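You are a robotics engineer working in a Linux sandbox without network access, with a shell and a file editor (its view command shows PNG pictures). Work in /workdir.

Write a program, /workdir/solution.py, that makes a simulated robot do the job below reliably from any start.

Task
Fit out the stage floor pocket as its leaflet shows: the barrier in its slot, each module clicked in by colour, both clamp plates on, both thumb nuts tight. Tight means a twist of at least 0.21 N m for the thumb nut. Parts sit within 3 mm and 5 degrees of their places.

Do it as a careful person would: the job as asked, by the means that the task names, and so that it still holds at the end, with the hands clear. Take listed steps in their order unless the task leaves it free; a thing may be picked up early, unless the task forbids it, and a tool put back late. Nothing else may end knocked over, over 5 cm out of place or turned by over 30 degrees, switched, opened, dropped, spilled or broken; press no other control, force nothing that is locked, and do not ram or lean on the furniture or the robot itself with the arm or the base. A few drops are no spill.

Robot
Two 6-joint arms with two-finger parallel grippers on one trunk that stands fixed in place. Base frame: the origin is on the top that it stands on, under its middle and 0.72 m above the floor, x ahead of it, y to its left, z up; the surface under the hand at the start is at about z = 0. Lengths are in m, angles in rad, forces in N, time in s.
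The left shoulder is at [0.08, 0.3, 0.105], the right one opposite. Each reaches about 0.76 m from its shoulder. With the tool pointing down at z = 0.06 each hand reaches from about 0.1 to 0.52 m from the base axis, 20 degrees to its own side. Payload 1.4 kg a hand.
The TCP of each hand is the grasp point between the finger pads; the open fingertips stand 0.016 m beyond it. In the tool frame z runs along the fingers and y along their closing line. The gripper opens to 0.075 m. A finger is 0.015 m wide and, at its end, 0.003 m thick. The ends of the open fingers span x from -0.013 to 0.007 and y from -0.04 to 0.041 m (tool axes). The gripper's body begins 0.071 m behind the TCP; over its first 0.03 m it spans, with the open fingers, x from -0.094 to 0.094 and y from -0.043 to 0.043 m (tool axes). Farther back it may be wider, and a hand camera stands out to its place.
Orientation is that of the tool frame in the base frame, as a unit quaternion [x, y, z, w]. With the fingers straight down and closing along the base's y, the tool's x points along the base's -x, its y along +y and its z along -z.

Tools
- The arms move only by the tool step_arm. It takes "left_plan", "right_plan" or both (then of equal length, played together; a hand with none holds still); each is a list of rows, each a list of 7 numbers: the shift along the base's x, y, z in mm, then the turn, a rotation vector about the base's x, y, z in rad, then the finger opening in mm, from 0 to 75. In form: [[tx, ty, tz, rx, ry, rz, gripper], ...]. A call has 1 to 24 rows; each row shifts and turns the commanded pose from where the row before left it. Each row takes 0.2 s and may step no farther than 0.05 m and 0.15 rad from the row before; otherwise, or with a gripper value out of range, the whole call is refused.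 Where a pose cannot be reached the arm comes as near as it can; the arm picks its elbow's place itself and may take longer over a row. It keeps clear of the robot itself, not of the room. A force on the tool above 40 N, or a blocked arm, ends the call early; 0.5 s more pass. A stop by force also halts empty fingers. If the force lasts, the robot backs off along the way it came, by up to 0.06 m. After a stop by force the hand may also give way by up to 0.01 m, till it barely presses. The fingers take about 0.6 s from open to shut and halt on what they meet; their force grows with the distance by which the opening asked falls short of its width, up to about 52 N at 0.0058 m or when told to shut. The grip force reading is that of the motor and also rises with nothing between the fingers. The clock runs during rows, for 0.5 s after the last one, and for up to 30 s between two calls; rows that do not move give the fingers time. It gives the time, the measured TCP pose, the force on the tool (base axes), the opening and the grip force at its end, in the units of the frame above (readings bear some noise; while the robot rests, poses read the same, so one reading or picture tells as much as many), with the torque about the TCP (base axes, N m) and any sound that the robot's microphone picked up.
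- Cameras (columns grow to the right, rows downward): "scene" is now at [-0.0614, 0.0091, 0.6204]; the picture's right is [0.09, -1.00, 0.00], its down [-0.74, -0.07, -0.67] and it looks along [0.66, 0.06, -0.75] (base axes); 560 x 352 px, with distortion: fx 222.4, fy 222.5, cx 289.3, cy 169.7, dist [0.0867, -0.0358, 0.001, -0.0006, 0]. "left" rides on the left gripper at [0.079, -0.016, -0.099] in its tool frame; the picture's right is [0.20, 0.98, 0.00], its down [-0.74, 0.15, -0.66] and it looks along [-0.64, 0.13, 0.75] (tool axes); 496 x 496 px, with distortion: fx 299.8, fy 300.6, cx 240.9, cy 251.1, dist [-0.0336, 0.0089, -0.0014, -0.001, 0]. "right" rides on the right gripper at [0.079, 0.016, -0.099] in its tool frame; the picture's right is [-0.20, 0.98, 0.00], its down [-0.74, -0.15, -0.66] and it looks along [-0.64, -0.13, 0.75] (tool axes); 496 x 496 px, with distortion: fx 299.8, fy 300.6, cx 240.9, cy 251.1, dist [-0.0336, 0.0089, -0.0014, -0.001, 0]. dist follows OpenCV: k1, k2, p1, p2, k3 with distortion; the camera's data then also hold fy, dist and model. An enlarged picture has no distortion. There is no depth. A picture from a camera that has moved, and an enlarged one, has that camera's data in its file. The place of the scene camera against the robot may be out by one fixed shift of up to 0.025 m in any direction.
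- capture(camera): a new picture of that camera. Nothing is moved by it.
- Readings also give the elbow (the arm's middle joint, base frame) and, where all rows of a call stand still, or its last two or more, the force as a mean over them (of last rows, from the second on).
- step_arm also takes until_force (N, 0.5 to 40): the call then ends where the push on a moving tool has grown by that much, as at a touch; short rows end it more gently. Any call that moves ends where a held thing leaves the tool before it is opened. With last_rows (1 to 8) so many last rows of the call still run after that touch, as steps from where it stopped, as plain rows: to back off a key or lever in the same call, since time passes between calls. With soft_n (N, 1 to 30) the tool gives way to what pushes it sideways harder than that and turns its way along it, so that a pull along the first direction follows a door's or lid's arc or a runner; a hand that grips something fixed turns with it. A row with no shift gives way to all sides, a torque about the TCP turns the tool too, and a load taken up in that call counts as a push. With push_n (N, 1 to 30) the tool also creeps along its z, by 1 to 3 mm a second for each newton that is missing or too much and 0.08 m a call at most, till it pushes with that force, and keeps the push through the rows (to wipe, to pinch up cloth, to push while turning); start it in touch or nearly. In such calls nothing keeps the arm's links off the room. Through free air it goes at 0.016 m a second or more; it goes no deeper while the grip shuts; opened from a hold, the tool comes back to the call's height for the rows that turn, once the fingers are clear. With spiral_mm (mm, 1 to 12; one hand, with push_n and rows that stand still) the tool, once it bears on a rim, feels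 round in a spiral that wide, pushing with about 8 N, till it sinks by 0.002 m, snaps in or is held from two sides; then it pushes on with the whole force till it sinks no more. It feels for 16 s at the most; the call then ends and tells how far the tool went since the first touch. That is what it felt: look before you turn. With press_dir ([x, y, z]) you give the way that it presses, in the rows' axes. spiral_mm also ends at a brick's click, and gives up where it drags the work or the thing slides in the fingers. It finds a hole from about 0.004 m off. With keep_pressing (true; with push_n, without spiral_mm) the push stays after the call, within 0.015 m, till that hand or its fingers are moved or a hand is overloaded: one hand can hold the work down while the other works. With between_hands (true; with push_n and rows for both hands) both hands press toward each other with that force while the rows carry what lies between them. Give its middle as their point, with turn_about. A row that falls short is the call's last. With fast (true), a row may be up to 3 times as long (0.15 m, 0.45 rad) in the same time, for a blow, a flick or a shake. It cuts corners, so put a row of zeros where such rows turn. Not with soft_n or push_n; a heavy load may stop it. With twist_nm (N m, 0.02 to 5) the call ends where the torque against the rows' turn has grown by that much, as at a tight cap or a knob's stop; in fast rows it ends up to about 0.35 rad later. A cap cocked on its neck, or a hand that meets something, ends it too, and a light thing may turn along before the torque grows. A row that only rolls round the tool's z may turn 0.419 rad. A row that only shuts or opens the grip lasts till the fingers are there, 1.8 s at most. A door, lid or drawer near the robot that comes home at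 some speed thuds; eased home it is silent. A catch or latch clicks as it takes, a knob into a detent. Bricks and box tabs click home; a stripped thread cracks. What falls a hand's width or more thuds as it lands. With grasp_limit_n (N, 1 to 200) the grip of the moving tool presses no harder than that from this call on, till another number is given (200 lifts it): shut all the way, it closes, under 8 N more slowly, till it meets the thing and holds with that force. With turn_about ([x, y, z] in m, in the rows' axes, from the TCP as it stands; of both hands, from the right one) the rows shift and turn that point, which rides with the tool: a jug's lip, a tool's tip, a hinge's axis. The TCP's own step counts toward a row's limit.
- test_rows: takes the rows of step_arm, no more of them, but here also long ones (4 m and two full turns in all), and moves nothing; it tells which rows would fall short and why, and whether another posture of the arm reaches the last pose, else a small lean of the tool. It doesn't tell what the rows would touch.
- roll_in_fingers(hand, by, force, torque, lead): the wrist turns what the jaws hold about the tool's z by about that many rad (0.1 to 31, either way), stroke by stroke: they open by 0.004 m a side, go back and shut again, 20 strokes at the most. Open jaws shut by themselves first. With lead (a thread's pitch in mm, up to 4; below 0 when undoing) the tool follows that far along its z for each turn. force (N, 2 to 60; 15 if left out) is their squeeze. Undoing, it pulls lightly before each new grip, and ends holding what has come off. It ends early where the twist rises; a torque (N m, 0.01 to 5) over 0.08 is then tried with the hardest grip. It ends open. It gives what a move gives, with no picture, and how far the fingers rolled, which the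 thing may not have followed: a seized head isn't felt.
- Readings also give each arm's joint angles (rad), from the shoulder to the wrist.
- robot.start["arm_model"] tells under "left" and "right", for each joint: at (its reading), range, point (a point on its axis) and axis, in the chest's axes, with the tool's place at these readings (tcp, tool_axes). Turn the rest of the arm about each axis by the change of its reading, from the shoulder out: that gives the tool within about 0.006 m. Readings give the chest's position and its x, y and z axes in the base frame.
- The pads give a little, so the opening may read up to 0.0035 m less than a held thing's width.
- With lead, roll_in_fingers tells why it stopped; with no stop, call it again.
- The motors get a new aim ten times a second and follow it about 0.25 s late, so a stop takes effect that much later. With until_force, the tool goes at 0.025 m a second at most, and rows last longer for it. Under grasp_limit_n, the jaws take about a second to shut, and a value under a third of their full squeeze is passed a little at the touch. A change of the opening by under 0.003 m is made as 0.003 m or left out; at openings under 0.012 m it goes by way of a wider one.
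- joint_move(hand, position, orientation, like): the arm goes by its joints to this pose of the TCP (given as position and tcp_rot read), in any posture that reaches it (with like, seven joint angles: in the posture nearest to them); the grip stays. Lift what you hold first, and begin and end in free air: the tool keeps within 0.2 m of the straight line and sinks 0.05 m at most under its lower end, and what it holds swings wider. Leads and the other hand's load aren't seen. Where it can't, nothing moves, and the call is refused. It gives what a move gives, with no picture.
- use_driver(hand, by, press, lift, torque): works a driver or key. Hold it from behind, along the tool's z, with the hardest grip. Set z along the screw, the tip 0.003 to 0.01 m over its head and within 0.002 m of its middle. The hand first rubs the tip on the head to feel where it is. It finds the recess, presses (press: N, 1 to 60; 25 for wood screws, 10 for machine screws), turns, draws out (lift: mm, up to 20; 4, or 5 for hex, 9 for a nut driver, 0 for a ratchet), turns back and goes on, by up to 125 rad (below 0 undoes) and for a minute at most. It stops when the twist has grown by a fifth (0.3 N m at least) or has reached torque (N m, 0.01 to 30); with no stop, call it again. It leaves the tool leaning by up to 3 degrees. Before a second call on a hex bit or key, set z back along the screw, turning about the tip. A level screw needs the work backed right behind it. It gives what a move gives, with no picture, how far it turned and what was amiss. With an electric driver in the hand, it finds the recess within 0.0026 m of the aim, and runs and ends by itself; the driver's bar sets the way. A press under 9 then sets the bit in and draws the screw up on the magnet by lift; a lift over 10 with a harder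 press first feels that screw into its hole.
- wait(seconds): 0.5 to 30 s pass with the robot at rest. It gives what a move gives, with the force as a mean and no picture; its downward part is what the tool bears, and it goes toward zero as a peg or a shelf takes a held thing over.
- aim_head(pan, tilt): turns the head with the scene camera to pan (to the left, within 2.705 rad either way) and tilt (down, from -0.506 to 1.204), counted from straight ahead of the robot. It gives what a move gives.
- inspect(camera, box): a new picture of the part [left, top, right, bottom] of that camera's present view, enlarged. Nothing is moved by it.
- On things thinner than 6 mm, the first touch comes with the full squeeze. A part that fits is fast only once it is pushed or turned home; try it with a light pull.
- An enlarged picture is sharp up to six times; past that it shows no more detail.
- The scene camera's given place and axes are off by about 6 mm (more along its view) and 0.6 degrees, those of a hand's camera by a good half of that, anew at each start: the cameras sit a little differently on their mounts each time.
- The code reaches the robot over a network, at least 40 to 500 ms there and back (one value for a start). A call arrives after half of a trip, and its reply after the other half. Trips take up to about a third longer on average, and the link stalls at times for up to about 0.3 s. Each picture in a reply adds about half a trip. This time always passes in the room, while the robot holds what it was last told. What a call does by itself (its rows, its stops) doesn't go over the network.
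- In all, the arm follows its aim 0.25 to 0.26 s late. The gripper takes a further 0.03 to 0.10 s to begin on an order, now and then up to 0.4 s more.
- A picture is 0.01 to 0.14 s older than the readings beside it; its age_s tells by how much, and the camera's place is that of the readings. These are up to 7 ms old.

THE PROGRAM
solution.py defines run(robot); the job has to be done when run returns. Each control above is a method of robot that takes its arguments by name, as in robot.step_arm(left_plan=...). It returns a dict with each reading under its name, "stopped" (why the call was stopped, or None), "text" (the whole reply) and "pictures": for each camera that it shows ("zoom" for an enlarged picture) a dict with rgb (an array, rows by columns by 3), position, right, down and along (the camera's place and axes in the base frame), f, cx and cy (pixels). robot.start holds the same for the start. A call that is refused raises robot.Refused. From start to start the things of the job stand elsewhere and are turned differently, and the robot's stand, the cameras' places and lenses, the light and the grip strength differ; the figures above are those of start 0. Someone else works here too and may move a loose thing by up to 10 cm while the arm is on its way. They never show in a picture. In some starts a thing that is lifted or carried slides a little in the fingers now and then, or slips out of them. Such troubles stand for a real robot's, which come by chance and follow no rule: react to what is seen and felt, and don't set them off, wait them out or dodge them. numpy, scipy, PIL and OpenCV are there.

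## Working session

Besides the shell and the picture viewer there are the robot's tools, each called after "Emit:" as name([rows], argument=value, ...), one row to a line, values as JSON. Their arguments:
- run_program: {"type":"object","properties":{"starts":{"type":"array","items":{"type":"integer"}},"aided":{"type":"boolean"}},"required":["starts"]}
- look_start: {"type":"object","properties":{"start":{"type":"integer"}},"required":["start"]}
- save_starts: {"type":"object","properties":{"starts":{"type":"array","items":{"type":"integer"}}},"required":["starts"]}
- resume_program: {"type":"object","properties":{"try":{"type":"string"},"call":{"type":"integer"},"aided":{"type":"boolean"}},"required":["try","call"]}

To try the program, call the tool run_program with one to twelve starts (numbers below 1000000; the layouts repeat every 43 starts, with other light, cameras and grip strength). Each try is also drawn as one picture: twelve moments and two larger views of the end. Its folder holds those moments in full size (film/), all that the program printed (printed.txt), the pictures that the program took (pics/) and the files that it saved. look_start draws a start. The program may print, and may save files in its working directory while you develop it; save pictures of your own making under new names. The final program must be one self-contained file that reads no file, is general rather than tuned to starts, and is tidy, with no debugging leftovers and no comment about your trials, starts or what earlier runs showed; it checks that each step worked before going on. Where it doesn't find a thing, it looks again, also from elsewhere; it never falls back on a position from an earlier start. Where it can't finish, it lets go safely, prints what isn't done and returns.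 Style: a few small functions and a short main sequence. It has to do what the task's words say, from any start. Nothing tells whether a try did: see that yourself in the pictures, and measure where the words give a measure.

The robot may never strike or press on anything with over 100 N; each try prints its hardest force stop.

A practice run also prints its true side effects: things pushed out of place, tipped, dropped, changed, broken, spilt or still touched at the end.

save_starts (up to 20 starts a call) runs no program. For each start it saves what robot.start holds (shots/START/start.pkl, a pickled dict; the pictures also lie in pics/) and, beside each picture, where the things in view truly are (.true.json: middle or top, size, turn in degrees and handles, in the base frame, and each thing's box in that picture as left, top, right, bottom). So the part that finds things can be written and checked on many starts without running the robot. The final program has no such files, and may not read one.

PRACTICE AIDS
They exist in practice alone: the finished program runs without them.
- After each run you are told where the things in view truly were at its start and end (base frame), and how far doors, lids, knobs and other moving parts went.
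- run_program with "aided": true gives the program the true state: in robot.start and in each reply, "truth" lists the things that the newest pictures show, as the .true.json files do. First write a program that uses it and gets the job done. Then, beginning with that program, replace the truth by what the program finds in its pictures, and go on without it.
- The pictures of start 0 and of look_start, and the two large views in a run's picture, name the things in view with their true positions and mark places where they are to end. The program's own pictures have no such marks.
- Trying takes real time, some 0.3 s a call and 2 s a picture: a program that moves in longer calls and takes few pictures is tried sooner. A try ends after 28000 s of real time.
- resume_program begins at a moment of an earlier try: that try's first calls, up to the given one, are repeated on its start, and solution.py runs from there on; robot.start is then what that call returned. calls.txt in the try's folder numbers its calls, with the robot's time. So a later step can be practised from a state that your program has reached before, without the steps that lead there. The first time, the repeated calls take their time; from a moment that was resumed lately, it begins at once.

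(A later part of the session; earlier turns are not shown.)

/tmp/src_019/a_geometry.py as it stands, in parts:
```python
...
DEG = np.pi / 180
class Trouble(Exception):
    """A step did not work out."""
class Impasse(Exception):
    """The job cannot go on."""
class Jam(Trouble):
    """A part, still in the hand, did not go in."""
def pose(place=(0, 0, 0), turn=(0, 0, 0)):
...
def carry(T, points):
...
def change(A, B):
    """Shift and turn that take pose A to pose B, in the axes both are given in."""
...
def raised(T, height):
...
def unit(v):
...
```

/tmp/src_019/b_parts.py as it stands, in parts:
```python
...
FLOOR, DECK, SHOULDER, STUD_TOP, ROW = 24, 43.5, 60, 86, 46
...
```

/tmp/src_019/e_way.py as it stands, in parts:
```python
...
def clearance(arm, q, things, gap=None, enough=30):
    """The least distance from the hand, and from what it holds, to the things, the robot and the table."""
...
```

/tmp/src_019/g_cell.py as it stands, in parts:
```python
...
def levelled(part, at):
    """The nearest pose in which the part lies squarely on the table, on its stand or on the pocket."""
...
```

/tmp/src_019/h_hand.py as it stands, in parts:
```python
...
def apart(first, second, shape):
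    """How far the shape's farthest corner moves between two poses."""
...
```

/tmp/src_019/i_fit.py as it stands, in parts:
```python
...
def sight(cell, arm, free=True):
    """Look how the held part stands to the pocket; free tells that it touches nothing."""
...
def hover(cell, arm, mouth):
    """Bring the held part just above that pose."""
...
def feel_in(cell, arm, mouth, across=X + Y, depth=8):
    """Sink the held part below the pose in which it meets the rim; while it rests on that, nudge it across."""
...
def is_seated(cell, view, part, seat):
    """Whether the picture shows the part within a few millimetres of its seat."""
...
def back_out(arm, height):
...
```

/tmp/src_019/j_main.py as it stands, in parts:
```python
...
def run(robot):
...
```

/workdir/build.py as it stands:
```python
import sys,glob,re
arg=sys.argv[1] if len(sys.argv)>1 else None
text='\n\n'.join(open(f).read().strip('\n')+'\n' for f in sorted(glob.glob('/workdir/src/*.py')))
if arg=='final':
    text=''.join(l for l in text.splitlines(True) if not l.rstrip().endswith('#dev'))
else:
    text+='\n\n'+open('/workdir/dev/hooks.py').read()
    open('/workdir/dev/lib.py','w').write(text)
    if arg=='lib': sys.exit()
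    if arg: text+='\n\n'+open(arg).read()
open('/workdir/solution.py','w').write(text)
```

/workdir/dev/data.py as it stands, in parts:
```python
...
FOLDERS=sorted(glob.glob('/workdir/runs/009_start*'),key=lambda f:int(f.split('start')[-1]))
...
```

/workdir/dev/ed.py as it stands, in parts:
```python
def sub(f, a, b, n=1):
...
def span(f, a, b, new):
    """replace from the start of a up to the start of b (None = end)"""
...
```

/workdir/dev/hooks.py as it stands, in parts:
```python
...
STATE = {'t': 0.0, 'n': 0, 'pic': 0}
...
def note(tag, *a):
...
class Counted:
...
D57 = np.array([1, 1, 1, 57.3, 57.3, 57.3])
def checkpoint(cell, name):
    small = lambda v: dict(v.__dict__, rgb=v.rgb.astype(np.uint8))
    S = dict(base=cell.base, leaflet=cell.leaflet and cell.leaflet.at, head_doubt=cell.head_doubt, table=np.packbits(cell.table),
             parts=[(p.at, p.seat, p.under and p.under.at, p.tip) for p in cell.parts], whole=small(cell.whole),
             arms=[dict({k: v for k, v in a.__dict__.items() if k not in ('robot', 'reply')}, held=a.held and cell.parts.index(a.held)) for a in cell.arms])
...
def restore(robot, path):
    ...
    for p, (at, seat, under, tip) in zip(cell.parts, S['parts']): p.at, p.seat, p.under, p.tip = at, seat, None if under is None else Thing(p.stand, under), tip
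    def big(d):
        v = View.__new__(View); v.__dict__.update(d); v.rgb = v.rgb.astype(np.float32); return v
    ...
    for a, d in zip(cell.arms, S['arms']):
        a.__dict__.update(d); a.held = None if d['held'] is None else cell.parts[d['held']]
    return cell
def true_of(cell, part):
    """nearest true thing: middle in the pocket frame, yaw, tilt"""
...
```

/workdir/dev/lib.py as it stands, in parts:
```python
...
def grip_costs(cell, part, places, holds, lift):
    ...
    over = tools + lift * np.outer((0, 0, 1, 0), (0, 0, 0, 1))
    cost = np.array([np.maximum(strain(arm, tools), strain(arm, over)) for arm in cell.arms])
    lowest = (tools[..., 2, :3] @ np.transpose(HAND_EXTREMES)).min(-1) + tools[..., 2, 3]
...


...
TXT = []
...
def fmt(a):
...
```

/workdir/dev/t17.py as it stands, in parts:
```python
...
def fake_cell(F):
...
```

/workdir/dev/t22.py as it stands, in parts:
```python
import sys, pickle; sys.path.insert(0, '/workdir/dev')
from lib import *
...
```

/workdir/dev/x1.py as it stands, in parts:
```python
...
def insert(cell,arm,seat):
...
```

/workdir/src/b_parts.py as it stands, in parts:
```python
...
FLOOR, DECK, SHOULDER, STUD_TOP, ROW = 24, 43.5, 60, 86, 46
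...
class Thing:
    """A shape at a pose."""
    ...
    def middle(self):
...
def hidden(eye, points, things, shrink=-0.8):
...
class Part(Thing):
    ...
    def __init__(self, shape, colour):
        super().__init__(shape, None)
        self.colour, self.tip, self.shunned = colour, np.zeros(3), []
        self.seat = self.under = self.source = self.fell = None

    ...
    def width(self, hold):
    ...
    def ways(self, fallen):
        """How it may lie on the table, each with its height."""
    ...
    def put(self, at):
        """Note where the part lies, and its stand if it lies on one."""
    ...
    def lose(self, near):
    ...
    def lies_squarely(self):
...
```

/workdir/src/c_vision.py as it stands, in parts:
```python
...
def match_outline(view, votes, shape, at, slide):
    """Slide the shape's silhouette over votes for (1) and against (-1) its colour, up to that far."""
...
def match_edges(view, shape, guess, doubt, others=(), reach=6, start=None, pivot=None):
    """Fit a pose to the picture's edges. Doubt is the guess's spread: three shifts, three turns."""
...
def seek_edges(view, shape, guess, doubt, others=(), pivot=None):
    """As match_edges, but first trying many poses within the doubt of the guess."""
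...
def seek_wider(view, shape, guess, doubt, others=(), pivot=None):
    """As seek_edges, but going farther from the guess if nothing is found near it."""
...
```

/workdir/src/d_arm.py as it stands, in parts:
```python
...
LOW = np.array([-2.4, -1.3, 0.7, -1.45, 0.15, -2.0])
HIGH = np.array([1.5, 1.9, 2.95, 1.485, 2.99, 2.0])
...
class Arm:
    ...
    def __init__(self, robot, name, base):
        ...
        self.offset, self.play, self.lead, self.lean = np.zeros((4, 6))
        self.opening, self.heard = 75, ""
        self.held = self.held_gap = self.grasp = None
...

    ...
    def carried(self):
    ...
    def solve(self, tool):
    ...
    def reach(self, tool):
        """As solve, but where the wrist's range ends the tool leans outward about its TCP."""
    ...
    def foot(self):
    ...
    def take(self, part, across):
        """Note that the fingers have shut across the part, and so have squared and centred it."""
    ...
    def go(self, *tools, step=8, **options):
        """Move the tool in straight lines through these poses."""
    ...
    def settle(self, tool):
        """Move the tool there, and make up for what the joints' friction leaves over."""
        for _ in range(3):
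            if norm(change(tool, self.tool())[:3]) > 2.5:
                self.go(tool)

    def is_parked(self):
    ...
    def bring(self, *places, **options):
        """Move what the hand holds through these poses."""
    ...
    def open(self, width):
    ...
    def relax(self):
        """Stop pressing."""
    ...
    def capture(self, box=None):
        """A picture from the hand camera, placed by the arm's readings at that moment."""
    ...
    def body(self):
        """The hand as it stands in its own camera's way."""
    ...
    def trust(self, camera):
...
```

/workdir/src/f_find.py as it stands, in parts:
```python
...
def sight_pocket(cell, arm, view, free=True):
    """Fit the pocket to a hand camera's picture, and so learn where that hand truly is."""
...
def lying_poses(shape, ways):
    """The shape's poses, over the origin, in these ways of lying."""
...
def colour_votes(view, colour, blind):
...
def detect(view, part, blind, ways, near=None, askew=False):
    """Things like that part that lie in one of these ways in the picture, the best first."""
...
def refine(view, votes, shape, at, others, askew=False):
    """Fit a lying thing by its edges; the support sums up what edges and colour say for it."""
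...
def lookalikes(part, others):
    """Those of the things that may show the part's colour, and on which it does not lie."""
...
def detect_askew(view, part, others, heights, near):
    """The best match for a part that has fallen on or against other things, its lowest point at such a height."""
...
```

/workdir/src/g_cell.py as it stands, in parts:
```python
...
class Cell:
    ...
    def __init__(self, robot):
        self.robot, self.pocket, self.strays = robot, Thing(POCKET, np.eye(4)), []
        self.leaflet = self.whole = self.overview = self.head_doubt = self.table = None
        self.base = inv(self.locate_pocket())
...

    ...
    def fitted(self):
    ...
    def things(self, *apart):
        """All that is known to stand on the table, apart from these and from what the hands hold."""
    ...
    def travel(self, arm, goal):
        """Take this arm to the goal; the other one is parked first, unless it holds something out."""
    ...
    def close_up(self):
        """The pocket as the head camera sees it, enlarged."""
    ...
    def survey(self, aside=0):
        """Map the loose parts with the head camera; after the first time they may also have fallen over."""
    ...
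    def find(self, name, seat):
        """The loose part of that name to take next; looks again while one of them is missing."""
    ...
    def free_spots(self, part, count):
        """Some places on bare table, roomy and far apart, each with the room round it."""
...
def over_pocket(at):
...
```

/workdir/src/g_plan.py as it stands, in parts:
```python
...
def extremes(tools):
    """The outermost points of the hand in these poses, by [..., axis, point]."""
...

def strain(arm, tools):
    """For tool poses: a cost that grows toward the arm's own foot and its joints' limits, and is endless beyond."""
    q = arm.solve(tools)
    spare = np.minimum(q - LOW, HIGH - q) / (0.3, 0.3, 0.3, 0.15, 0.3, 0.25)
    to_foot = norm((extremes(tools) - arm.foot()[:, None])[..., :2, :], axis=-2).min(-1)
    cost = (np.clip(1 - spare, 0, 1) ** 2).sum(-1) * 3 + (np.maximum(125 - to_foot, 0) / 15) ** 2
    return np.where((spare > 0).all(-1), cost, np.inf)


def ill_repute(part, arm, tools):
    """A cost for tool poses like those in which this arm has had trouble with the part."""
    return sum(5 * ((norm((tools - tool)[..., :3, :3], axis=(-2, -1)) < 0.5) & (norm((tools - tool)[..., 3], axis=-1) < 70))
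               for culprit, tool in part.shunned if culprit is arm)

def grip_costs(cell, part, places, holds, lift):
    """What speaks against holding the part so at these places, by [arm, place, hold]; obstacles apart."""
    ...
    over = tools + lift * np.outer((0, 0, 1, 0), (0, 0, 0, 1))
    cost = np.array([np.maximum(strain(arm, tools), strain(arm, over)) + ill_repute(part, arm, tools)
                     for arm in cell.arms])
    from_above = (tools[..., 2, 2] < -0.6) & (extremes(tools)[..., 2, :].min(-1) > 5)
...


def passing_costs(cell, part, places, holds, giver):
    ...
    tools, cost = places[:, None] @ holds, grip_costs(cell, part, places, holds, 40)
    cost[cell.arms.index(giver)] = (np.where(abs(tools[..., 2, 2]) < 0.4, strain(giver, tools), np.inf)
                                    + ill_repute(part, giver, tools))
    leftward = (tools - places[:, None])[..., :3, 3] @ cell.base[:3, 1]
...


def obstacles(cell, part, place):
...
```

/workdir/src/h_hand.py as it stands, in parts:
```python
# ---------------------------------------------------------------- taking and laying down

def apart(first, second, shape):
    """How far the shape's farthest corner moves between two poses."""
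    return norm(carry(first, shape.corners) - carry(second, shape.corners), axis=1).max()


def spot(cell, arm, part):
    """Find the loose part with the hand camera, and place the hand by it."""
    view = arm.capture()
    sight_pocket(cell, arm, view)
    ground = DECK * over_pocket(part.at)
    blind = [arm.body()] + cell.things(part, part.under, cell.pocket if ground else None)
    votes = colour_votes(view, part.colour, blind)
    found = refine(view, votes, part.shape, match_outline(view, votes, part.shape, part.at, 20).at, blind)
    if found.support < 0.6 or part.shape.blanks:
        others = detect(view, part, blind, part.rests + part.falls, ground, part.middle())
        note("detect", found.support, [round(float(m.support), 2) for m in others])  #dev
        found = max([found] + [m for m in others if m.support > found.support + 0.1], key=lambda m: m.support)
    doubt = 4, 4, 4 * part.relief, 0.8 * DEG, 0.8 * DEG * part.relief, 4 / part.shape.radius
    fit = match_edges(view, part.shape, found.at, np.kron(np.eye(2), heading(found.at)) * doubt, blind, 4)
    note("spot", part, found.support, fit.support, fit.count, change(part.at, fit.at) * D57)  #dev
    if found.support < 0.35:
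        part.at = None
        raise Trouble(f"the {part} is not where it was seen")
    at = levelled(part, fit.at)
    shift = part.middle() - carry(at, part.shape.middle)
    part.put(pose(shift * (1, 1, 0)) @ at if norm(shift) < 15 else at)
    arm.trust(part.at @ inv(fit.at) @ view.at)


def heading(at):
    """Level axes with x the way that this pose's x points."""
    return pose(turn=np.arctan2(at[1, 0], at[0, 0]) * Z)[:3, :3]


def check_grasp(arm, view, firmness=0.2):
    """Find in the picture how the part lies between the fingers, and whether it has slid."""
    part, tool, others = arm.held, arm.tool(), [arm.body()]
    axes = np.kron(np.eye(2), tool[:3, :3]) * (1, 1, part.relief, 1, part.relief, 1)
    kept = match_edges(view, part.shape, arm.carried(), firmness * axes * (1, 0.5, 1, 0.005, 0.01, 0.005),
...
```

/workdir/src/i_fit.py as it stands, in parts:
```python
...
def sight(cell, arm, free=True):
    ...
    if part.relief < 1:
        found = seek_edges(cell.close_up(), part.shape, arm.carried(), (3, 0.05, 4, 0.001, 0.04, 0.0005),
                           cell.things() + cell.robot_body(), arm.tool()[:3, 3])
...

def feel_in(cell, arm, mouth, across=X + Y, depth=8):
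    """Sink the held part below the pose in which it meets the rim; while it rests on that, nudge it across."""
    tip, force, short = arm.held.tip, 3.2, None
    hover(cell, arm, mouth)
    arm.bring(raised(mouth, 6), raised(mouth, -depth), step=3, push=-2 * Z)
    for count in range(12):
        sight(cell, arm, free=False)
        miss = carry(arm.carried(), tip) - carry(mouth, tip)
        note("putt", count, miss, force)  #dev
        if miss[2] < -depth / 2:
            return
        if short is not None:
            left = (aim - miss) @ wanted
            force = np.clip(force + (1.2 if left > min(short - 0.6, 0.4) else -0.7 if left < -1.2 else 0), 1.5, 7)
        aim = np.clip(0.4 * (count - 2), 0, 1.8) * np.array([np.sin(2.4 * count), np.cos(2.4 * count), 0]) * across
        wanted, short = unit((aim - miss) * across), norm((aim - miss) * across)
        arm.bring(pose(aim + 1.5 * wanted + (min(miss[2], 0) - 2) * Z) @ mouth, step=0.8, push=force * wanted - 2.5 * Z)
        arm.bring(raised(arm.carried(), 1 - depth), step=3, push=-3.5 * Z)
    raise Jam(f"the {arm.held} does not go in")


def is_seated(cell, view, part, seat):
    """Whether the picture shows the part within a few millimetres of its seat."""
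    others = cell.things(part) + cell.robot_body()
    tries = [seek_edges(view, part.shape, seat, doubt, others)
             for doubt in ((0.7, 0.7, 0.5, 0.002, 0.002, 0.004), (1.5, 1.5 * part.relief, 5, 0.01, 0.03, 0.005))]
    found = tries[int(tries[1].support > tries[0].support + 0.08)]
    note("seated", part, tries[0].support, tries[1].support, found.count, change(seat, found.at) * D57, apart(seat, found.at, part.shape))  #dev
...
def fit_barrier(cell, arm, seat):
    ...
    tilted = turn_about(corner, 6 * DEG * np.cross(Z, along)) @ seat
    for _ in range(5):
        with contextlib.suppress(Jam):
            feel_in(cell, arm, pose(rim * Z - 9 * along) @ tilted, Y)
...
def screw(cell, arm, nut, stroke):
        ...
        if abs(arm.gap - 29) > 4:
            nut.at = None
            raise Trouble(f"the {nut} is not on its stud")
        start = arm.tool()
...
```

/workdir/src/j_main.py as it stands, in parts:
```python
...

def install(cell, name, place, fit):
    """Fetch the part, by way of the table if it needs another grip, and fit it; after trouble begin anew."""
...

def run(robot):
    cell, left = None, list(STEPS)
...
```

```bash
cd /workdir && cat dev/ed.py && cat > /tmp/e1.py <<'EOF'
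import sys; sys.path.insert(0,'/workdir/dev')
from ed import *
H='/workdir/src/h_hand.py'
open(H,'w').write('''# ---------------------------------------------------------------- taking and laying down

def look_at(view, part, others):
    """The best match for a loose part in a hand camera's picture, near where it is thought to be."""
    square, shape = part.lies_squarely(), part.shape
    blind = others if square else lookalikes(part, others)
    votes = colour_votes(view, part.colour, blind)
    guess = match_outline(view, votes, shape, part.at, 20).at
    found, rivals = refine(view, votes, shape, guess, blind, askew=not square and part.relief == 1), []
    if square and (found.support < 0.6 or shape.blanks):
        rivals += detect(view, part, others, part.ways(True), part.middle())
    if part.fell is not None and max([found] + rivals).support < 0.55:
        heights = {max(part.heights().min() + rise, 0) for rise in (-20, 0, 20)}
        rivals.append(detect_askew(view, part, others, heights, part.middle()))
    note("look", found.support, [round(float(m.support), 2) for m in rivals])  #dev
    return max([found] + [rival for rival in rivals if rival.support > found.support + 0.1])


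def spot(cell, arm, part):
    """Find the loose part with the hand camera, and place the hand by it."""
    view, square = arm.capture(), part.lies_squarely()
    sight_pocket(cell, arm, view)
    others = cell.things(part, part.under)
    if square and hidden(view.at[:3, 3], carry(part.at, part.shape.probes), others).mean() > 0.6:
        return
    others += [arm.body(), cell.other(arm).body()]
    found = look_at(view, part, others)
    if found.support < 0.35:
        part.at = None
        raise Trouble(f"the {part} is not where it was seen")
    doubt = 4, 4, 4 * part.relief, 0.8 * DEG, 0.8 * DEG * part.relief, 4 / part.shape.radius
    fit = match_edges(view, part.shape, found.at, np.kron(np.eye(2), heading(found.at)) * doubt, others, 4)
    note("spot", part, found.support, fit.support, fit.count, change(part.at, fit.at) * D57, fit.at)  #dev
    at = levelled(part, fit.at, surely=square and part.fell is None)
    shift = part.middle() - carry(at, part.shape.middle)
    part.put(pose(shift * (1, 1, 0)) @ at if square and norm(shift) < 15 else at)
    arm.trust(part.at @ inv(fit.at) @ view.at)


def heading(at):
    """Level axes with x the way that this pose's x points."""
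    return pose(turn=np.arctan2(at[1, 0], at[0, 0]) * Z)[:3, :3]


def check_grasp(arm, view, firmness=0.2):
    """Find in the picture how the part lies between the fingers, and whether it has slid."""
    part, tool, others = arm.held, arm.tool(), [arm.body()]
    axes = np.kron(np.eye(2), tool[:3, :3]) * (1, 1, part.relief, 1, part.relief, 1)
    kept = match_edges(view, part.shape, arm.carried(), firmness * axes * (1, 0.5, 1, 0.005, 0.01, 0.005),
                       others, 3, pivot=tool[:3, 3])
    slid = seek_wider(view, part.shape, arm.carried(), axes * (3, 0.8, 3, 0.012, 0.06, 0.012), others, tool[:3, 3])
    note("grasp", part, kept.support, slid.support, kept.count, arm.gap, change(arm.grasp, inv(tool) @ kept.at) * D57, change(arm.grasp, inv(tool) @ slid.at) * D57)  #dev
    if slid.support > max(kept.support + 0.1, 0.45):
        arm.grasp = inv(tool) @ slid.at
    elif firmness >= 1 and kept.support > 0.4:
        arm.grasp = inv(tool) @ kept.at


def approach(cell, part, seats):
    """Bring an open hand round the part, by a grip that leads toward one of the seats."""
    for _ in range(4):
        move, planned = plan_move(cell, part, seats), part.at
        arm, taking = move.arm, move.taking
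        cell.attempt = arm, part.at @ taking
        arm.opening = min(part.width(taking) + 24, 75)
        cell.travel(arm, arm.reach(raised(part.at @ taking, 60)))
        spot(cell, arm, part)
        if apart(planned, part.at, part.shape) < 10:
            arm.opening = widest_opening(cell, arm, part, taking)
            arm.go(raised(part.at @ taking, 25))
            spot(cell, arm, part)
            if apart(planned, part.at, part.shape) < 12:
                arm.go(part.at @ taking)
                return move
    raise Trouble(f"the {part} does not stay where it is seen")


def widest_opening(cell, arm, part, hold):
    """How wide the fingers can be round the part without coming near its neighbours."""
    q, others = arm.solve(part.at @ hold), obstacles(cell, part, part.at)
    gaps = [min(part.width(hold) + margin, 75) for margin in (24, 18, 12)]
    return max(gaps, key=lambda gap: clearance(arm, q, others, gap, 5))


def shut_on(arm, part, tool, hold):
    """Close the fingers, which should stand at that pose, on the part; on a thin one they go down to the table."""
    thin = part.heights().max() - carry(tool, 16 * Z)[2] < 6.5
    note("at grip", change(tool, arm.tool()) * D57, thin)  #dev
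    if thin or change(tool, arm.tool())[2] > 2:
        arm.go(raised(tool, -3 if thin else -1), step=3)
    if change(tool, arm.tool())[2] > 10:
        raise Trouble(f"something is in the way of the {part}")
    arm.open(0)
    note("closed", arm.gap, part.width(hold), arm.reply[arm.name + "_finger_force"], change(tool, arm.tool()) * D57)  #dev
    if arm.gap < 0.6 or abs(arm.gap + 1.5 - part.width(hold)) > 4:
        raise Trouble(f"the fingers missed the {part}")
    arm.take(part, hold[:3, 1])


def pick(cell, part, seats):
    """Take the part up, from where it lies or from the other hand; gives the arm and the part's next place."""
    arm, taking, hold, place = approach(cell, part, seats)
    shut_on(arm, part, part.at @ taking, hold)
    giver, part.source = cell.other(arm), part.at
    if giver.held:
        giver.held = None
        giver.open(giver.gap + 20)
        giver.go(giver.tool() @ pose(-50 * Z))
    for other in cell.parts:
        other.fell = None if other.at is not None else other.fell
    if not arm.bring(raised(arm.carried(), 45)):
        raise Trouble(f"the {part} does not come up")
    check_grasp(arm, arm.capture(), 1)
    return arm, place


def let_go(arm, margin=16):
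    """Open the fingers and lift them clear."""
    arm.relax()
    if arm.held:
        arm.held.at, arm.held = levelled(arm.held, arm.carried()), None
    arm.open(arm.gap + margin)
    arm.go(raised(arm.tool(), 45))


def hold_out(cell, arm, place):
    cell.travel(arm, arm.reach(place @ inv(arm.grasp)))
    check_grasp(arm, arm.capture())
    arm.held.at = arm.carried()


def lay_down(cell, arm, place):
    part = arm.held
    cell.travel(arm, arm.reach(raised(place, 25) @ inv(arm.grasp)))
    check_grasp(arm, arm.capture())
    arm.bring(raised(place, 8), raised(place, -6), step=3, push=-2 * Z)
    note("laid", change(place, arm.carried()) * D57)  #dev
    if change(place, arm.carried())[2] > 8:
        cell.strays.append(Thing(part.shape, place))
        raise Trouble(f"there is no room for the {part} on the table")
    let_go(arm, 22)


def put_aside(cell, arm):
    """Lay what the hand holds on bare table, as it is gripped; or back where it was taken from."""
    part, hold = arm.held, inv(arm.grasp)
    arm.relax()
    arm.bring(raised(arm.carried(), np.clip(130 - arm.tool()[2, 3], 0, 50)))
    part.at = arm.carried()
    places, price = relay_places(cell, part)
    cost = grip_costs(cell, part, places, hold[None], 20)[cell.arms.index(arm), :, 0] + price
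    roomy = (places[k] for k in np.argsort(cost)[:np.isfinite(cost).sum()]
             if obstacle_cost(cell, arm, part, places[k], hold) < 4)
    usable = part.source[2, 3] < 40 and not over_pocket(part.source) and not cell.strays
    place = part.source if usable else next(roomy, None)
    if place is None:
        raise Trouble(f"there is no room for the {part} on the table")
    lay_down(cell, arm, place)


def recover(cell):
    """After trouble: lift an empty hand out of the work, and lay down what a hand still holds."""
    for arm in sorted(cell.arms, key=lambda arm: arm.held is not None):
        for _ in range(3):
            with contextlib.suppress(Trouble):
                if arm.held:
                    put_aside(cell, arm)
        with contextlib.suppress(Trouble):
            if arm.held:
                arm.bring(raised(arm.carried(), -Thing(arm.held.shape, arm.carried()).heights().min()), until_force=15)
        with contextlib.suppress(Trouble):
            if not arm.is_parked() and (arm.held or arm.tool()[2, 3] < 150):
                let_go(arm, 10)
''')
I='/workdir/src/i_fit.py'
span(I,'def feel_in(','def is_seated(','''def feel_in(cell, arm, mouth, across=X + Y, depth=8):
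    """Sink the held part below the pose in which it meets the rim; if it rests on that, nudge it or land it anew."""
    tip, allowance = arm.held.tip, np.zeros(3)
    hover(cell, arm, mouth)
    for count in range(7):
        aim = np.clip(0.5 * (count - 1), 0, 1.6) * np.array([np.sin(2.4 * count), np.cos(2.4 * count), 0]) * across
        arm.bring(*(pose(aim + allowance + height * Z) @ mouth for height in (6, -depth)), step=3, push=-2 * Z)
        for nudges in range(3):
            sight(cell, arm, free=False)
            miss = carry(arm.carried(), tip) - carry(mouth, tip)
            note("putt", count, nudges, miss, aim, allowance)  #dev
            if miss[2] < -depth / 2 and norm(miss * across) < 4.5:
                return
            if nudges == 0:
                allowance = np.clip(allowance + (aim - miss) * across / 2, -2, 2)
            if nudges == 2 or norm(miss * across) > 7 or abs(miss[2]) > 4:
                break
            wanted = unit((aim - miss) * across)
            arm.bring(pose(aim + 1.5 * wanted + (min(miss[2], 0) - 2) * Z) @ mouth, step=0.8,
                      push=(3.2 + nudges) * wanted - 2.5 * Z)
            arm.bring(raised(arm.carried(), 1 - depth), step=3, push=-3.5 * Z)
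        back_out(arm, mouth[2, 3] + 10)
        sight(cell, arm)
    raise Jam(f"the {arm.held} does not go in")


''')
sub(I,'found = seek_edges(cell.close_up(), part.shape, arm.carried(), (3,','found = seek_wider(cell.close_up(), part.shape, arm.carried(), (3,')
sub(I,'    for _ in range(5):\n        with contextlib.suppress(Jam):','    for _ in range(3):\n        with contextlib.suppress(Jam):')
sub(I,'''            nut.at = None
            raise Trouble(f"the {nut} is not on its stud")''','''            nut.lose(nut.middle())
            raise Trouble(f"the {nut} is not on its stud")''')
P='/workdir/src/g_plan.py'
span(P,'def strain(','def grip_costs(','''def strain(arm, tools):
    """A cost for tool poses near the arm's own foot, near its joints' limits, or like those that gave trouble."""
    q = arm.solve(tools)
    spare = np.minimum(q - LOW, HIGH - q) / (0.3, 0.3, 0.3, 0.15, 0.3, 0.25)
    to_foot = norm((extremes(tools) - arm.foot()[:, None])[..., :2, :], axis=-2).min(-1)
    cost = (np.clip(1 - spare, 0, 1) ** 2).sum(-1) * 3 + (np.maximum(125 - to_foot, 0) / 15) ** 2
    for tool in arm.shunned:
        cost += 5 * (norm((tools - tool) / (0.5, 0.5, 0.5, 70), axis=(-2, -1)) < 1)
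    return np.where((spare > 0).all(-1), cost, np.inf)


''')
sub(P,'''    cost = np.array([np.maximum(strain(arm, tools), strain(arm, over)) + ill_repute(part, arm, tools)
                     for arm in cell.arms])''','''    cost = np.array([np.maximum(strain(arm, tools), strain(arm, over)) for arm in cell.arms])''')
sub(P,'''    cost[cell.arms.index(giver)] = (np.where(abs(tools[..., 2, 2]) < 0.4, strain(giver, tools), np.inf)
                                    + ill_repute(part, giver, tools))''','''    cost[cell.arms.index(giver)] = np.where(abs(tools[..., 2, 2]) < 0.4, strain(giver, tools), np.inf)''')
sub('/workdir/src/b_parts.py','self.colour, self.tip, self.shunned = colour, np.zeros(3), []','self.colour, self.tip = colour, np.zeros(3)')
sub('/workdir/src/d_arm.py','self.opening, self.heard = 75, ""','self.opening, self.heard, self.shunned = 75, "", []')
sub('/workdir/src/g_cell.py','self.leaflet = self.whole = self.overview = self.head_doubt = self.table = None','self.leaflet = self.whole = self.overview = self.head_doubt = self.table = self.attempt = None')
J='/workdir/src/j_main.py'
span(J,'def install(','def run(','''def advance(cell, name, place, fit):
    """Take the part to its seat and fit it, or else to where it gets another grip; tells whether it is fitted."""
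    part = cell.find(name, pose(place))
    arm, goal = pick(cell, part, [pose(place, 2 * np.pi * k / part.turns * Z) for k in range(part.turns)])
    cell.attempt = arm, goal @ inv(arm.grasp)
    if goal[2, 3] > STUD_TOP:
        hold_out(cell, arm, goal)
    elif not over_pocket(goal):
        lay_down(cell, arm, goal)
    elif fit(cell, arm, goal):
        part.at = part.seat = goal
        note("DONE", part, true_of(cell, part))  #dev
    else:
        part.lose(carry(goal, part.shape.middle))
        raise Trouble(f"the {name} is not in its seat")
    return part.seat is not None


def install(cell, name, place, fit):
    """Carry out one step of the leaflet; after trouble begin anew, by another grip if there is one."""
    troubles = 0
    for arm in cell.arms:
        arm.shunned = []
    for _ in range(24):
        cell.attempt = None
        try:
            if advance(cell, name, place, fit):
                return
        except Trouble as trouble:
            note("TROUBLE", trouble)  #dev
            print(f"Trying again: {trouble}.")
            if cell.attempt:
                cell.attempt[0].shunned.append(cell.attempt[1])
            recover(cell)
            troubles += 1
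            if troubles > STATE.get("patience", 5): break  #dev
            if troubles % 3 == 2:
                with contextlib.suppress(Trouble):
                    cell.survey()
    raise Impasse(f"the {name} could not be fitted")


''')
K='/workdir/dev/hooks.py'
sub(K,'def checkpoint(cell, name):','def checkpoint(cell, name, **extra):')
sub(K,"parts=[(p.at, p.seat, p.under and p.under.at, p.tip) for p in cell.parts], whole=small(cell.whole),","parts=[(p.at, p.seat, p.under and p.under.at, p.tip) for p in cell.parts], fell=[p.fell for p in cell.parts], whole=small(cell.whole), extra=extra,")
sub(K,"    def big(d):","    for p, fell in zip(cell.parts, S.get('fell', [])): p.fell = fell\n    cell.extra = S.get('extra')\n    def big(d):")
sub(K,"a.__dict__.update(d); a.held","a.shunned = []; a.__dict__.update(d); a.held")
EOF
python3 /tmp/e1.py && python3 build.py lib && cat dev/t17.py dev/t22.py dev/data.py
```

```text
def sub(f, a, b, n=1):
    f = '/workdir/' + (f if '/' in f else 'src/' + f); s = open(f).read(); assert s.count(a) >= 1, (f, a); open(f, 'w').write(s.replace(a, b, n))
def span(f, a, b, new):
    """replace from the start of a up to the start of b (None = end)"""
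    f = '/workdir/' + (f if '/' in f else 'src/' + f); s = open(f).read(); i = s.index(a); j = len(s) if b is None else s.index(b, i + 1)
    open(f, 'w').write(s[:i] + new + s[j:])Traceback (most recent call last):
  File "/tmp/e1.py", line 179, in <module>
    span(I,'def feel_in(','def is_seated(','''def feel_in(cell, arm, mouth, across=X + Y, depth=8):
    ~~~~^^^^^^^^^^^^^^^^^^^^^^^^^^^^^^^^^^^^^^^^^^^^^^^^^^^^^^^^^^^^^^^^^^^^^^^^^^^^^^^^^^^^^^^^^^^
        """Sink the held part below the pose in which it meets the rim; if it rests on that, nudge it or land it anew."""
        ^^^^^^^^^^^^^^^^^^^^^^^^^^^^^^^^^^^^^^^^^^^^^^^^^^^^^^^^^^^^^^^^^^^^^^^^^^^^^^^^^^^^^^^^^^^^^^^^^^^^^^^^^^^^^^^^^
    ...<23 lines>...
    
    
    ''')
    ^^^^
  File "/workdir/dev/ed.py", line 5, in span
    f = '/workdir/' + (f if '/' in f else 'src/' + f); s = open(f).read(); i = s.index(a); j = len(s) if b is None else s.index(b, i + 1)
                                                           ~~~~^^^
FileNotFoundError: [Errno 2] No such file or directory: '/workdir//workdir/src/i_fit.py'
```

```bash
cd /workdir && sed -i "s#f = '/workdir/' + (f if '/' in f else 'src/' + f)#f = f if f[0] == '/' else '/workdir/' + (f if '/' in f else 'src/' + f)#" dev/ed.py && python3 /tmp/e1.py && python3 build.py lib && cat dev/t17.py dev/t22.py dev/data.py
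```

```text
import sys;sys.path[:0]=['/workdir/dev','/workdir']
from data import *
import os,lib
os.chdir('/tmp')
def fake_cell(F):
    f=f'/tmp/cell_{F.split("start")[-1]}.pkl'; D=load(F)
    c=Cell.__new__(Cell); Cell.locate_pocket=lambda s:D['P']; Cell.__init__(c,Replay(D['S']))
    Cell.allows=lambda *a:True
    for a in c.arms: a.q=PARKED.copy()
    v,m=scene_of(D); v.tint=deck_tint(v,[])
    if os.path.exists(f):
        ats,c.leaflet=pickle.load(open(f,'rb')); c.overview=v
        for p,at in zip(c.parts,ats): p.put(at)
        c.table=(v.votes("wood") > -0.5) | covered(v, c.robot_body() + c.things(c.leaflet))
    else:
        c.photograph=lambda aside:v; c.survey(); pickle.dump(([p.at for p in c.parts],c.leaflet),open(f,'wb'))
    return c
if __name__=='__main__':
  for F in FOLDERS:
    if len(sys.argv)>1 and F.split('start')[-1] not in sys.argv[1:]: continue
    c=fake_cell(F); TXT.clear(); t0=time.time()
    out=[]
    for name,place,fit in STEPS:
        P=[p for p in c.parts if str(p)==name and p.seat is None and p.at is not None]
        if not P: out.append(name+' missing'); continue
        p=min(P,key=lambda p:norm(p.middle()-place)); S=[pose(place,2*np.pi*k/p.turns*Z) for k in range(p.turns)]
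        try: plan_move(c,p,S); out.append(TXT[-1].split('plan ')[1].replace(' module','').replace('dark ','').replace('purple ',''))
        except Trouble as e: out.append('FAIL '+name)
        p.at=p.seat=S[0]
    import resource
    print(F[-7:],round(time.time()-t0),resource.getrusage(0).ru_maxrss//1000,' | '.join(out))
import sys, pickle; sys.path.insert(0, '/workdir/dev')
from lib import *
class R:
    start=None; Refused=Exception
def views(folder, cp, ns):
    cell = restore(R(), f'/workdir/runs/{folder}/cp_{cp}.pkl')
    L = pickle.load(open(f'/workdir/runs/{folder}/log.pkl', 'rb'))
    for e in L:
        if e[0] == 'view' and e[2] in ns:
            arm = cell.arms[e[1] == 'right']; d = e[3]
            v = View(load_pic(f'/workdir/runs/{folder}', e[2])); v.at = d['tool'] @ d['mount']; v.tint = arm.tint
            body = Thing(Shape(hand_shape(arm.side, round(d['gap'])).solids[:-1]), d['tool'])
            f = seek_edges(v, Assembly([cell.pocket] + cell.fitted()), np.eye(4), (2,2,2,.01,.01,.01), [body], v.at[:3, 3])
            v.at = inv(f.at) @ v.at; body.at = inv(f.at) @ body.at
            yield v, body, e[4]
if __name__ == '__main__':
  D = []
  for folder, cp, ns, y in ('019_start12', 11, (162, 163), 46), ('019_start12', 12, (169, 170), -46), ('019_start3', 11, (167, 168), 46):
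    for v, body, T in views(folder, cp, ns):
        t = min((t for t in T if 'nut' in t['name']), key=lambda t: -t['centre'][2])
        P = [t for t in T if 'floor pocket' == t['name']]
        D.append((v, body, pose((0, y, t['centre'][2] * 1000 - 9), (t['yaw'] + 90) * DEG * Z)))
  for lobe, dip, low in (15.5, 12.3, None), (15.5, 12.3, 7.5), (15.2, 12.3, 7.5), (15.2, 12, 7.5), (15.0, 12.3, 7.5), (15.2, 12.6, 7.5), (15.2, 12.3, 6.5), (15.2, 12.3, 8.5), (15.2, 12.3, 5.5):
    S = Shape([rod(0, 0, low or 0, 18, 12.5)], [chain(star(18, lobe, dip), 99), ring(0, 0, 18, 5.2, 16)] + ([chain(star(low, lobe, dip), 99)] if low else []))
    out = []
    for v, body, at in D:
        f = max((seek_edges(v, S, at @ pose(turn=k * 30 * DEG * Z), (1.5, 1.5, 1.5, .02, .02, .1), [body]) for k in (0, 1)), key=lambda m: m.support)
        d = carry(f.at, 14 * Z) - carry(at, 14 * Z); ray = unit(at[:3, 3] - v.at[:3, 3])
        out.append((f.support, f.count, d @ ray, norm(d - ray * (d @ ray))))
    out = np.array(out); print(lobe, dip, low, out[:, :2].mean(0), out[:, 2], out[:, 3])
for side, q in (-1, [1.07,-0.49,2.53,0.94,1.37,-0.74]), (-1, [-0.44,-0.57,2.58,0.64,1.73,0.17]):
    T = links(side, np.array(q))[-1]; print(norm((carry(T, HAND_EXTREMES) - (60, 300 * side, 0))[:, :2], axis=1))
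from lib import *
import glob,json
FOLDERS=sorted(glob.glob('/workdir/runs/009_start*'),key=lambda f:int(f.split('start')[-1]))
def load(F):
    L=pickle.load(open(F+'/log.pkl','rb')); s=int(F.split('start')[-1]); S=pickle.load(open(f'/workdir/shots/{s}/start.pkl','rb'))
    D=dict(s=s,S=S,F=F,tiles=[],views=[],truth={})
    view=None
    def add(T):
        for t in T or []: D['truth'][(t['name'],round(t['centre'][0],2),round(t['centre'][1],2))]=t
    for e in L:
        if e[0]=='view': view=e; add(e[4])
        if e[0]=='data':
            if e[2]=='scene': D['scene']=load_pic(F,e[1]); D['P']=e[4]; add(e[3])
            elif e[2]=='tile': D['tiles'].append(load_pic(F,e[1]))
            else: D['views'].append(dict(kind=e[2],arm=e[3],goal=e[4],t=e[5] if len(e)>5 else None,pic=load_pic(F,e[1]),**view[3]))
    D['truth']=list(D['truth'].values())
    p=[t for t in D['truth'] if t['name']=='floor pocket'][0]
    D['Ptrue']=pose((p['centre'][0]*1000,p['centre'][1]*1000,0),p['yaw']*DEG*Z)
    return D
class Replay:
    def __init__(self,S): self.start=S; self.next=None
    def capture(self,camera): return {'pictures':{camera:self.next or self.start['pictures'][camera]}}
def arms_of(D):
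    R=Replay(D['S']); arms={n:Arm(R,n,inv(D['P'])) for n in SIDES}
    for a in arms.values(): a.find_mount()
    return R,arms
def replay_view(R,a,v):
    R.next=v['pic']; a.q=v['q']; a.play=np.zeros(6); return a.capture()
def scene_of(D):
    v=View(stitch(D['tiles'])); v.at=inv(D['P'])@v.given
    m=seek_edges(v,POCKET,np.eye(4),[5,5,5,.008,.008,.008],pivot=v.at[:3,3]); v.at=inv(m.at)@v.at
    return v,m
def tpos(D,t): return carry(inv(D['Ptrue']),np.array(t['centre'])*1000)
def cls(t):
    n=t['name']
    return n.split()[0] if 'module' in n else {'thumb nut':'purple','clamp plate':'dark','red barrier':'barrier'}.get(n)
KINDS=[(WHITE_MODULE if c=='white' else MODULE,c) for c in ('red','blue','yellow','green','orange','white')]+[(NUT,'purple'),(PLATE,'dark'),(BARRIER,'red')]
def kind_of(t):
    c=cls(t)
    return None if not c else (BARRIER,'red') if c=='barrier' else (NUT,c) if c=='purple' else (PLATE,c) if c=='dark' else (WHITE_MODULE if c=='white' else MODULE,c)
def compare(D,t,shape,at):
    p=tpos(D,t); tilt=np.degrees(np.arccos(np.clip(at[2,2],-1,1)))
    per={MODULE:90,WHITE_MODULE:90,NUT:60}.get(shape,180)
    yaw=np.degrees(np.arctan2(at[1,0],at[0,0])+turn_of(D['Ptrue'])[2])
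    return np.r_[carry(at,shape.middle)-p,(yaw-t['yaw']+per/2)%per-per/2,tilt-t['tilt']]
def leaflet_true(D):
    t=[t for t in D['truth'] if 'leaflet' in t['name']][0]
    return inv(D['Ptrue'])@pose((t['centre'][0]*1000,t['centre'][1]*1000,0),t['yaw']*DEG*Z)@pose((0,-96,0))
```

```bash
cd /workdir && cat > dev/t24.py <<'EOF'
# planner on fallen parts: flat barrier, upside-down nut/module, flat plate
import sys;sys.path[:0]=['/workdir/dev','/workdir']
from t17 import *
rng=np.random.default_rng(1)
for F in FOLDERS:
    if len(sys.argv)>1 and F.split('start')[-1] not in sys.argv[1:]: continue
    c=fake_cell(F)
    for k,way,place in ((0,(90,0,180,0),(0,0,FLOOR)),(0,(90,0,180,0),(0,0,FLOOR)),(9,(180,0,60,0),(0,46,67)),(9,(90,0,360,0),(0,-46,67)),(1,(180,0,90,0),(-42,-46,FLOOR)),(11,(0,0,180,0),(0,46,60))):
        p=c.parts[k]; keep=p.at
        spots,room=c.free_spots(p,12); spots=spots[room>(100 if k in(0,11) else 60)]
        if not len(spots): print('no spot'); continue
        at=list(lying_poses(p.shape,[way])); p.at=pose(spots[rng.integers(len(spots))])@at[rng.integers(len(at))]; p.fell=p.middle()
        S=[pose(place,2*np.pi*j/p.turns*Z) for j in range(p.turns)]; out=[fmt(p.at)]; t0=time.time()
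        try:
            for _ in range(5):
                m=plan_move(c,p,S); out.append(TXT[-1].split(str(p))[1]); p.at=m.place; p.fell=None
                for a in c.arms: a.held=None
                if m.place[2,3]>STUD_TOP: m.arm.held=p
                elif over_pocket(m.place): break
        except Trouble as e: out.append('FAIL')
        for a in c.arms: a.held=None
        print(F[-7:],p,round(time.time()-t0),' | '.join(out)); p.at=keep
EOF
(timeout 500 python3 dev/t17.py 0 9 12 > /tmp/a.txt 2>&1 &) ; timeout 500 python3 dev/t24.py 0 9 12 2>&1 | cut -c1-260; cut -c1-900 /tmp/a.txt
```

```text
no spot
no spot
_start0 purple nut 0 [  80.  -200.    18.   173.9   46.6    0. ] | FAIL
_start0 purple nut 1 [-475.5  -52.2   13.9   87.8  -23.5  -23.5] |  62 0:143 0:12 [-320. -220.    0.    0.    0.   90.] |  4 0:12 [   0.  -46.   67.   -0.   -0. -150.]
_start0 blue module 2 [  40. -240.   46.  180.    0.    0.] |  193 0:21 1:28 0:13 [ 120.1 -228.5   17.    23.5   87.8  -23.5] |  65 1:28 0:12 [  80. -140.    0.    0.    0.   60.] |  2 0:7 [-42. -46.  24.   0.   0.  90.]
no spot
_start9 red barrier 0 [  55.6 -320.5    2.    12.7  121.   121. ] |  24 1:20 0:3 [-256.3  125.8  115.     0.     0.   154.9] |  2 0:3 [  0.   0.  24.   0.   0. 180.]
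_start9 red barrier 1 [ -17.  -267.7    2.    82.7   42.1   42.1] |  66 1:43 0:3 [-143.4   12.4  115.     0.     0.   174.9] |  2 0:3 [  0.   0.  24.   0.   0. 180.]
_start9 purple nut 0 [ 180.  -300.    18.   178.5   23.5    0. ] | FAIL
_start9 purple nut 0 [  28.7 -337.7   13.9   75.7  -58.1  -58.1] | FAIL
_start9 blue module 1 [ 120.  -320.    46.   173.9   46.6    0. ] |  77 1:21 1:28 1:12 [  31.5 -359.9   17.   -90.7   52.4   90.7] |  18 1:28 1:2 [   0. -280.    0.    0.    0.  120.] |  2 1:2 [-42. -46.  24.   0.   0. 180.]
_start9 dark plate 0 [  60. -300.    0.    0.    0.   96.] |  40 1:12 [ 0. 46. 60.  0.  0.  0.]
start12 red barrier 0 [-400. -119.    2.   90.    0.    0.] |  47 0:81 1:7 [106.8 -65.3 115.    0.    0.  159.7] |  2 1:7 [  0.   0.  24.   0.   0. 180.]
start12 red barrier 0 [-455.6 -194.1    2.    44.    98.9   98.9] |  21 0:86 1:7 [ 66.8 -65.1 115.    0.    0.  159.7] |  2 1:7 [  0.   0.  24.   0.   0. 180.]
start12 purple nut 0 [320.    0.   18.  173.9  46.6   0. ] | FAIL
start12 purple nut 0 [451.3 -62.3  13.9  61.5  80.2  80.2] | FAIL
start12 blue module 1 [340.    0.   46.  155.9  90.    0. ] |  142 1:81 1:52 1:3 [ 419.9 -211.5   17.    52.4  -90.7  -90.7] |  41 1:52 0:3 [-140. -220.    0.   -0.   -0.  -90.] |  2 0:2 [-42. -46.  24.   0.   0. 180.]
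start12 dark plate 0 [-400. -140.    0.    0.    0.   54.] |  4 0:19 [ 0. 46. 60.  0.  0.  0.]
_start0 2 165 red barrier 6 0:0 [  0.   0.  24.   0.   0. 180.] | orange 6 0:12 [-98.  46.  24.   0.   0. 180.] | white 6 0:2 [-42.  46.  24.   0.   0. 180.] | white 60 0:88 0:14 [-220.  -60.    0.    0.    0.   90.] | orange 6 0:9 [98. 46. 24.  0.  0. 90.] | red 23 1:52 0:2 [  60. -180.    0.   -0.   -0. -120.] | blue 26 1:89 0:2 [ 260. -220.    0.    0.    0.  -60.] | yellow 6 0:2 [ 42. -46.  24.   0.   0. 180.] | green 41 1:88 0:3 [ 140. -200.    0.    0.    0.  -60.] | plate 12 0:18 [ 0. 46. 60.  0.  0.  0.] | plate 4 1:4 [  0. -46.  60.   0.   0.   0.] | nut 39 0:23 [  0.  46.  67.   0.   0. -30.] | nut 10 1:15 [  0. -46.  67.   0.   0.  30.]
Traceback (most recent call last):
  File "/workdir/dev/t17.py", line 27, in <module>
    try: plan_move(c,p,S); out.append(TXT[-1].split('plan ')[1].replace(' module','').replace('dark ','').replace('purple ',''))
         ~~~~~~~~~^^^^^^^
  File "/workdir/dev/lib.py", line 1496, in plan_move
    relays, price = relay_places(cell, part)
                    ~~~~~~~~~~~~^^^^^^^^^^^^
  File "/workdir/dev/lib.py", line 1425, in relay_places
    ways = [np.eye(4)] * (part.at[2, 2] > 0.9 or not isinstance(part, Barrier))
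           ~~~~~~~~~~~~^~~~~~~~~~~~~~~~~~~~~~~~~~~~~~~~~~~~~~~~~~~~~~~~~~~~~~~~
TypeError: can't multiply sequence by non-int of type 'numpy.bool'
```

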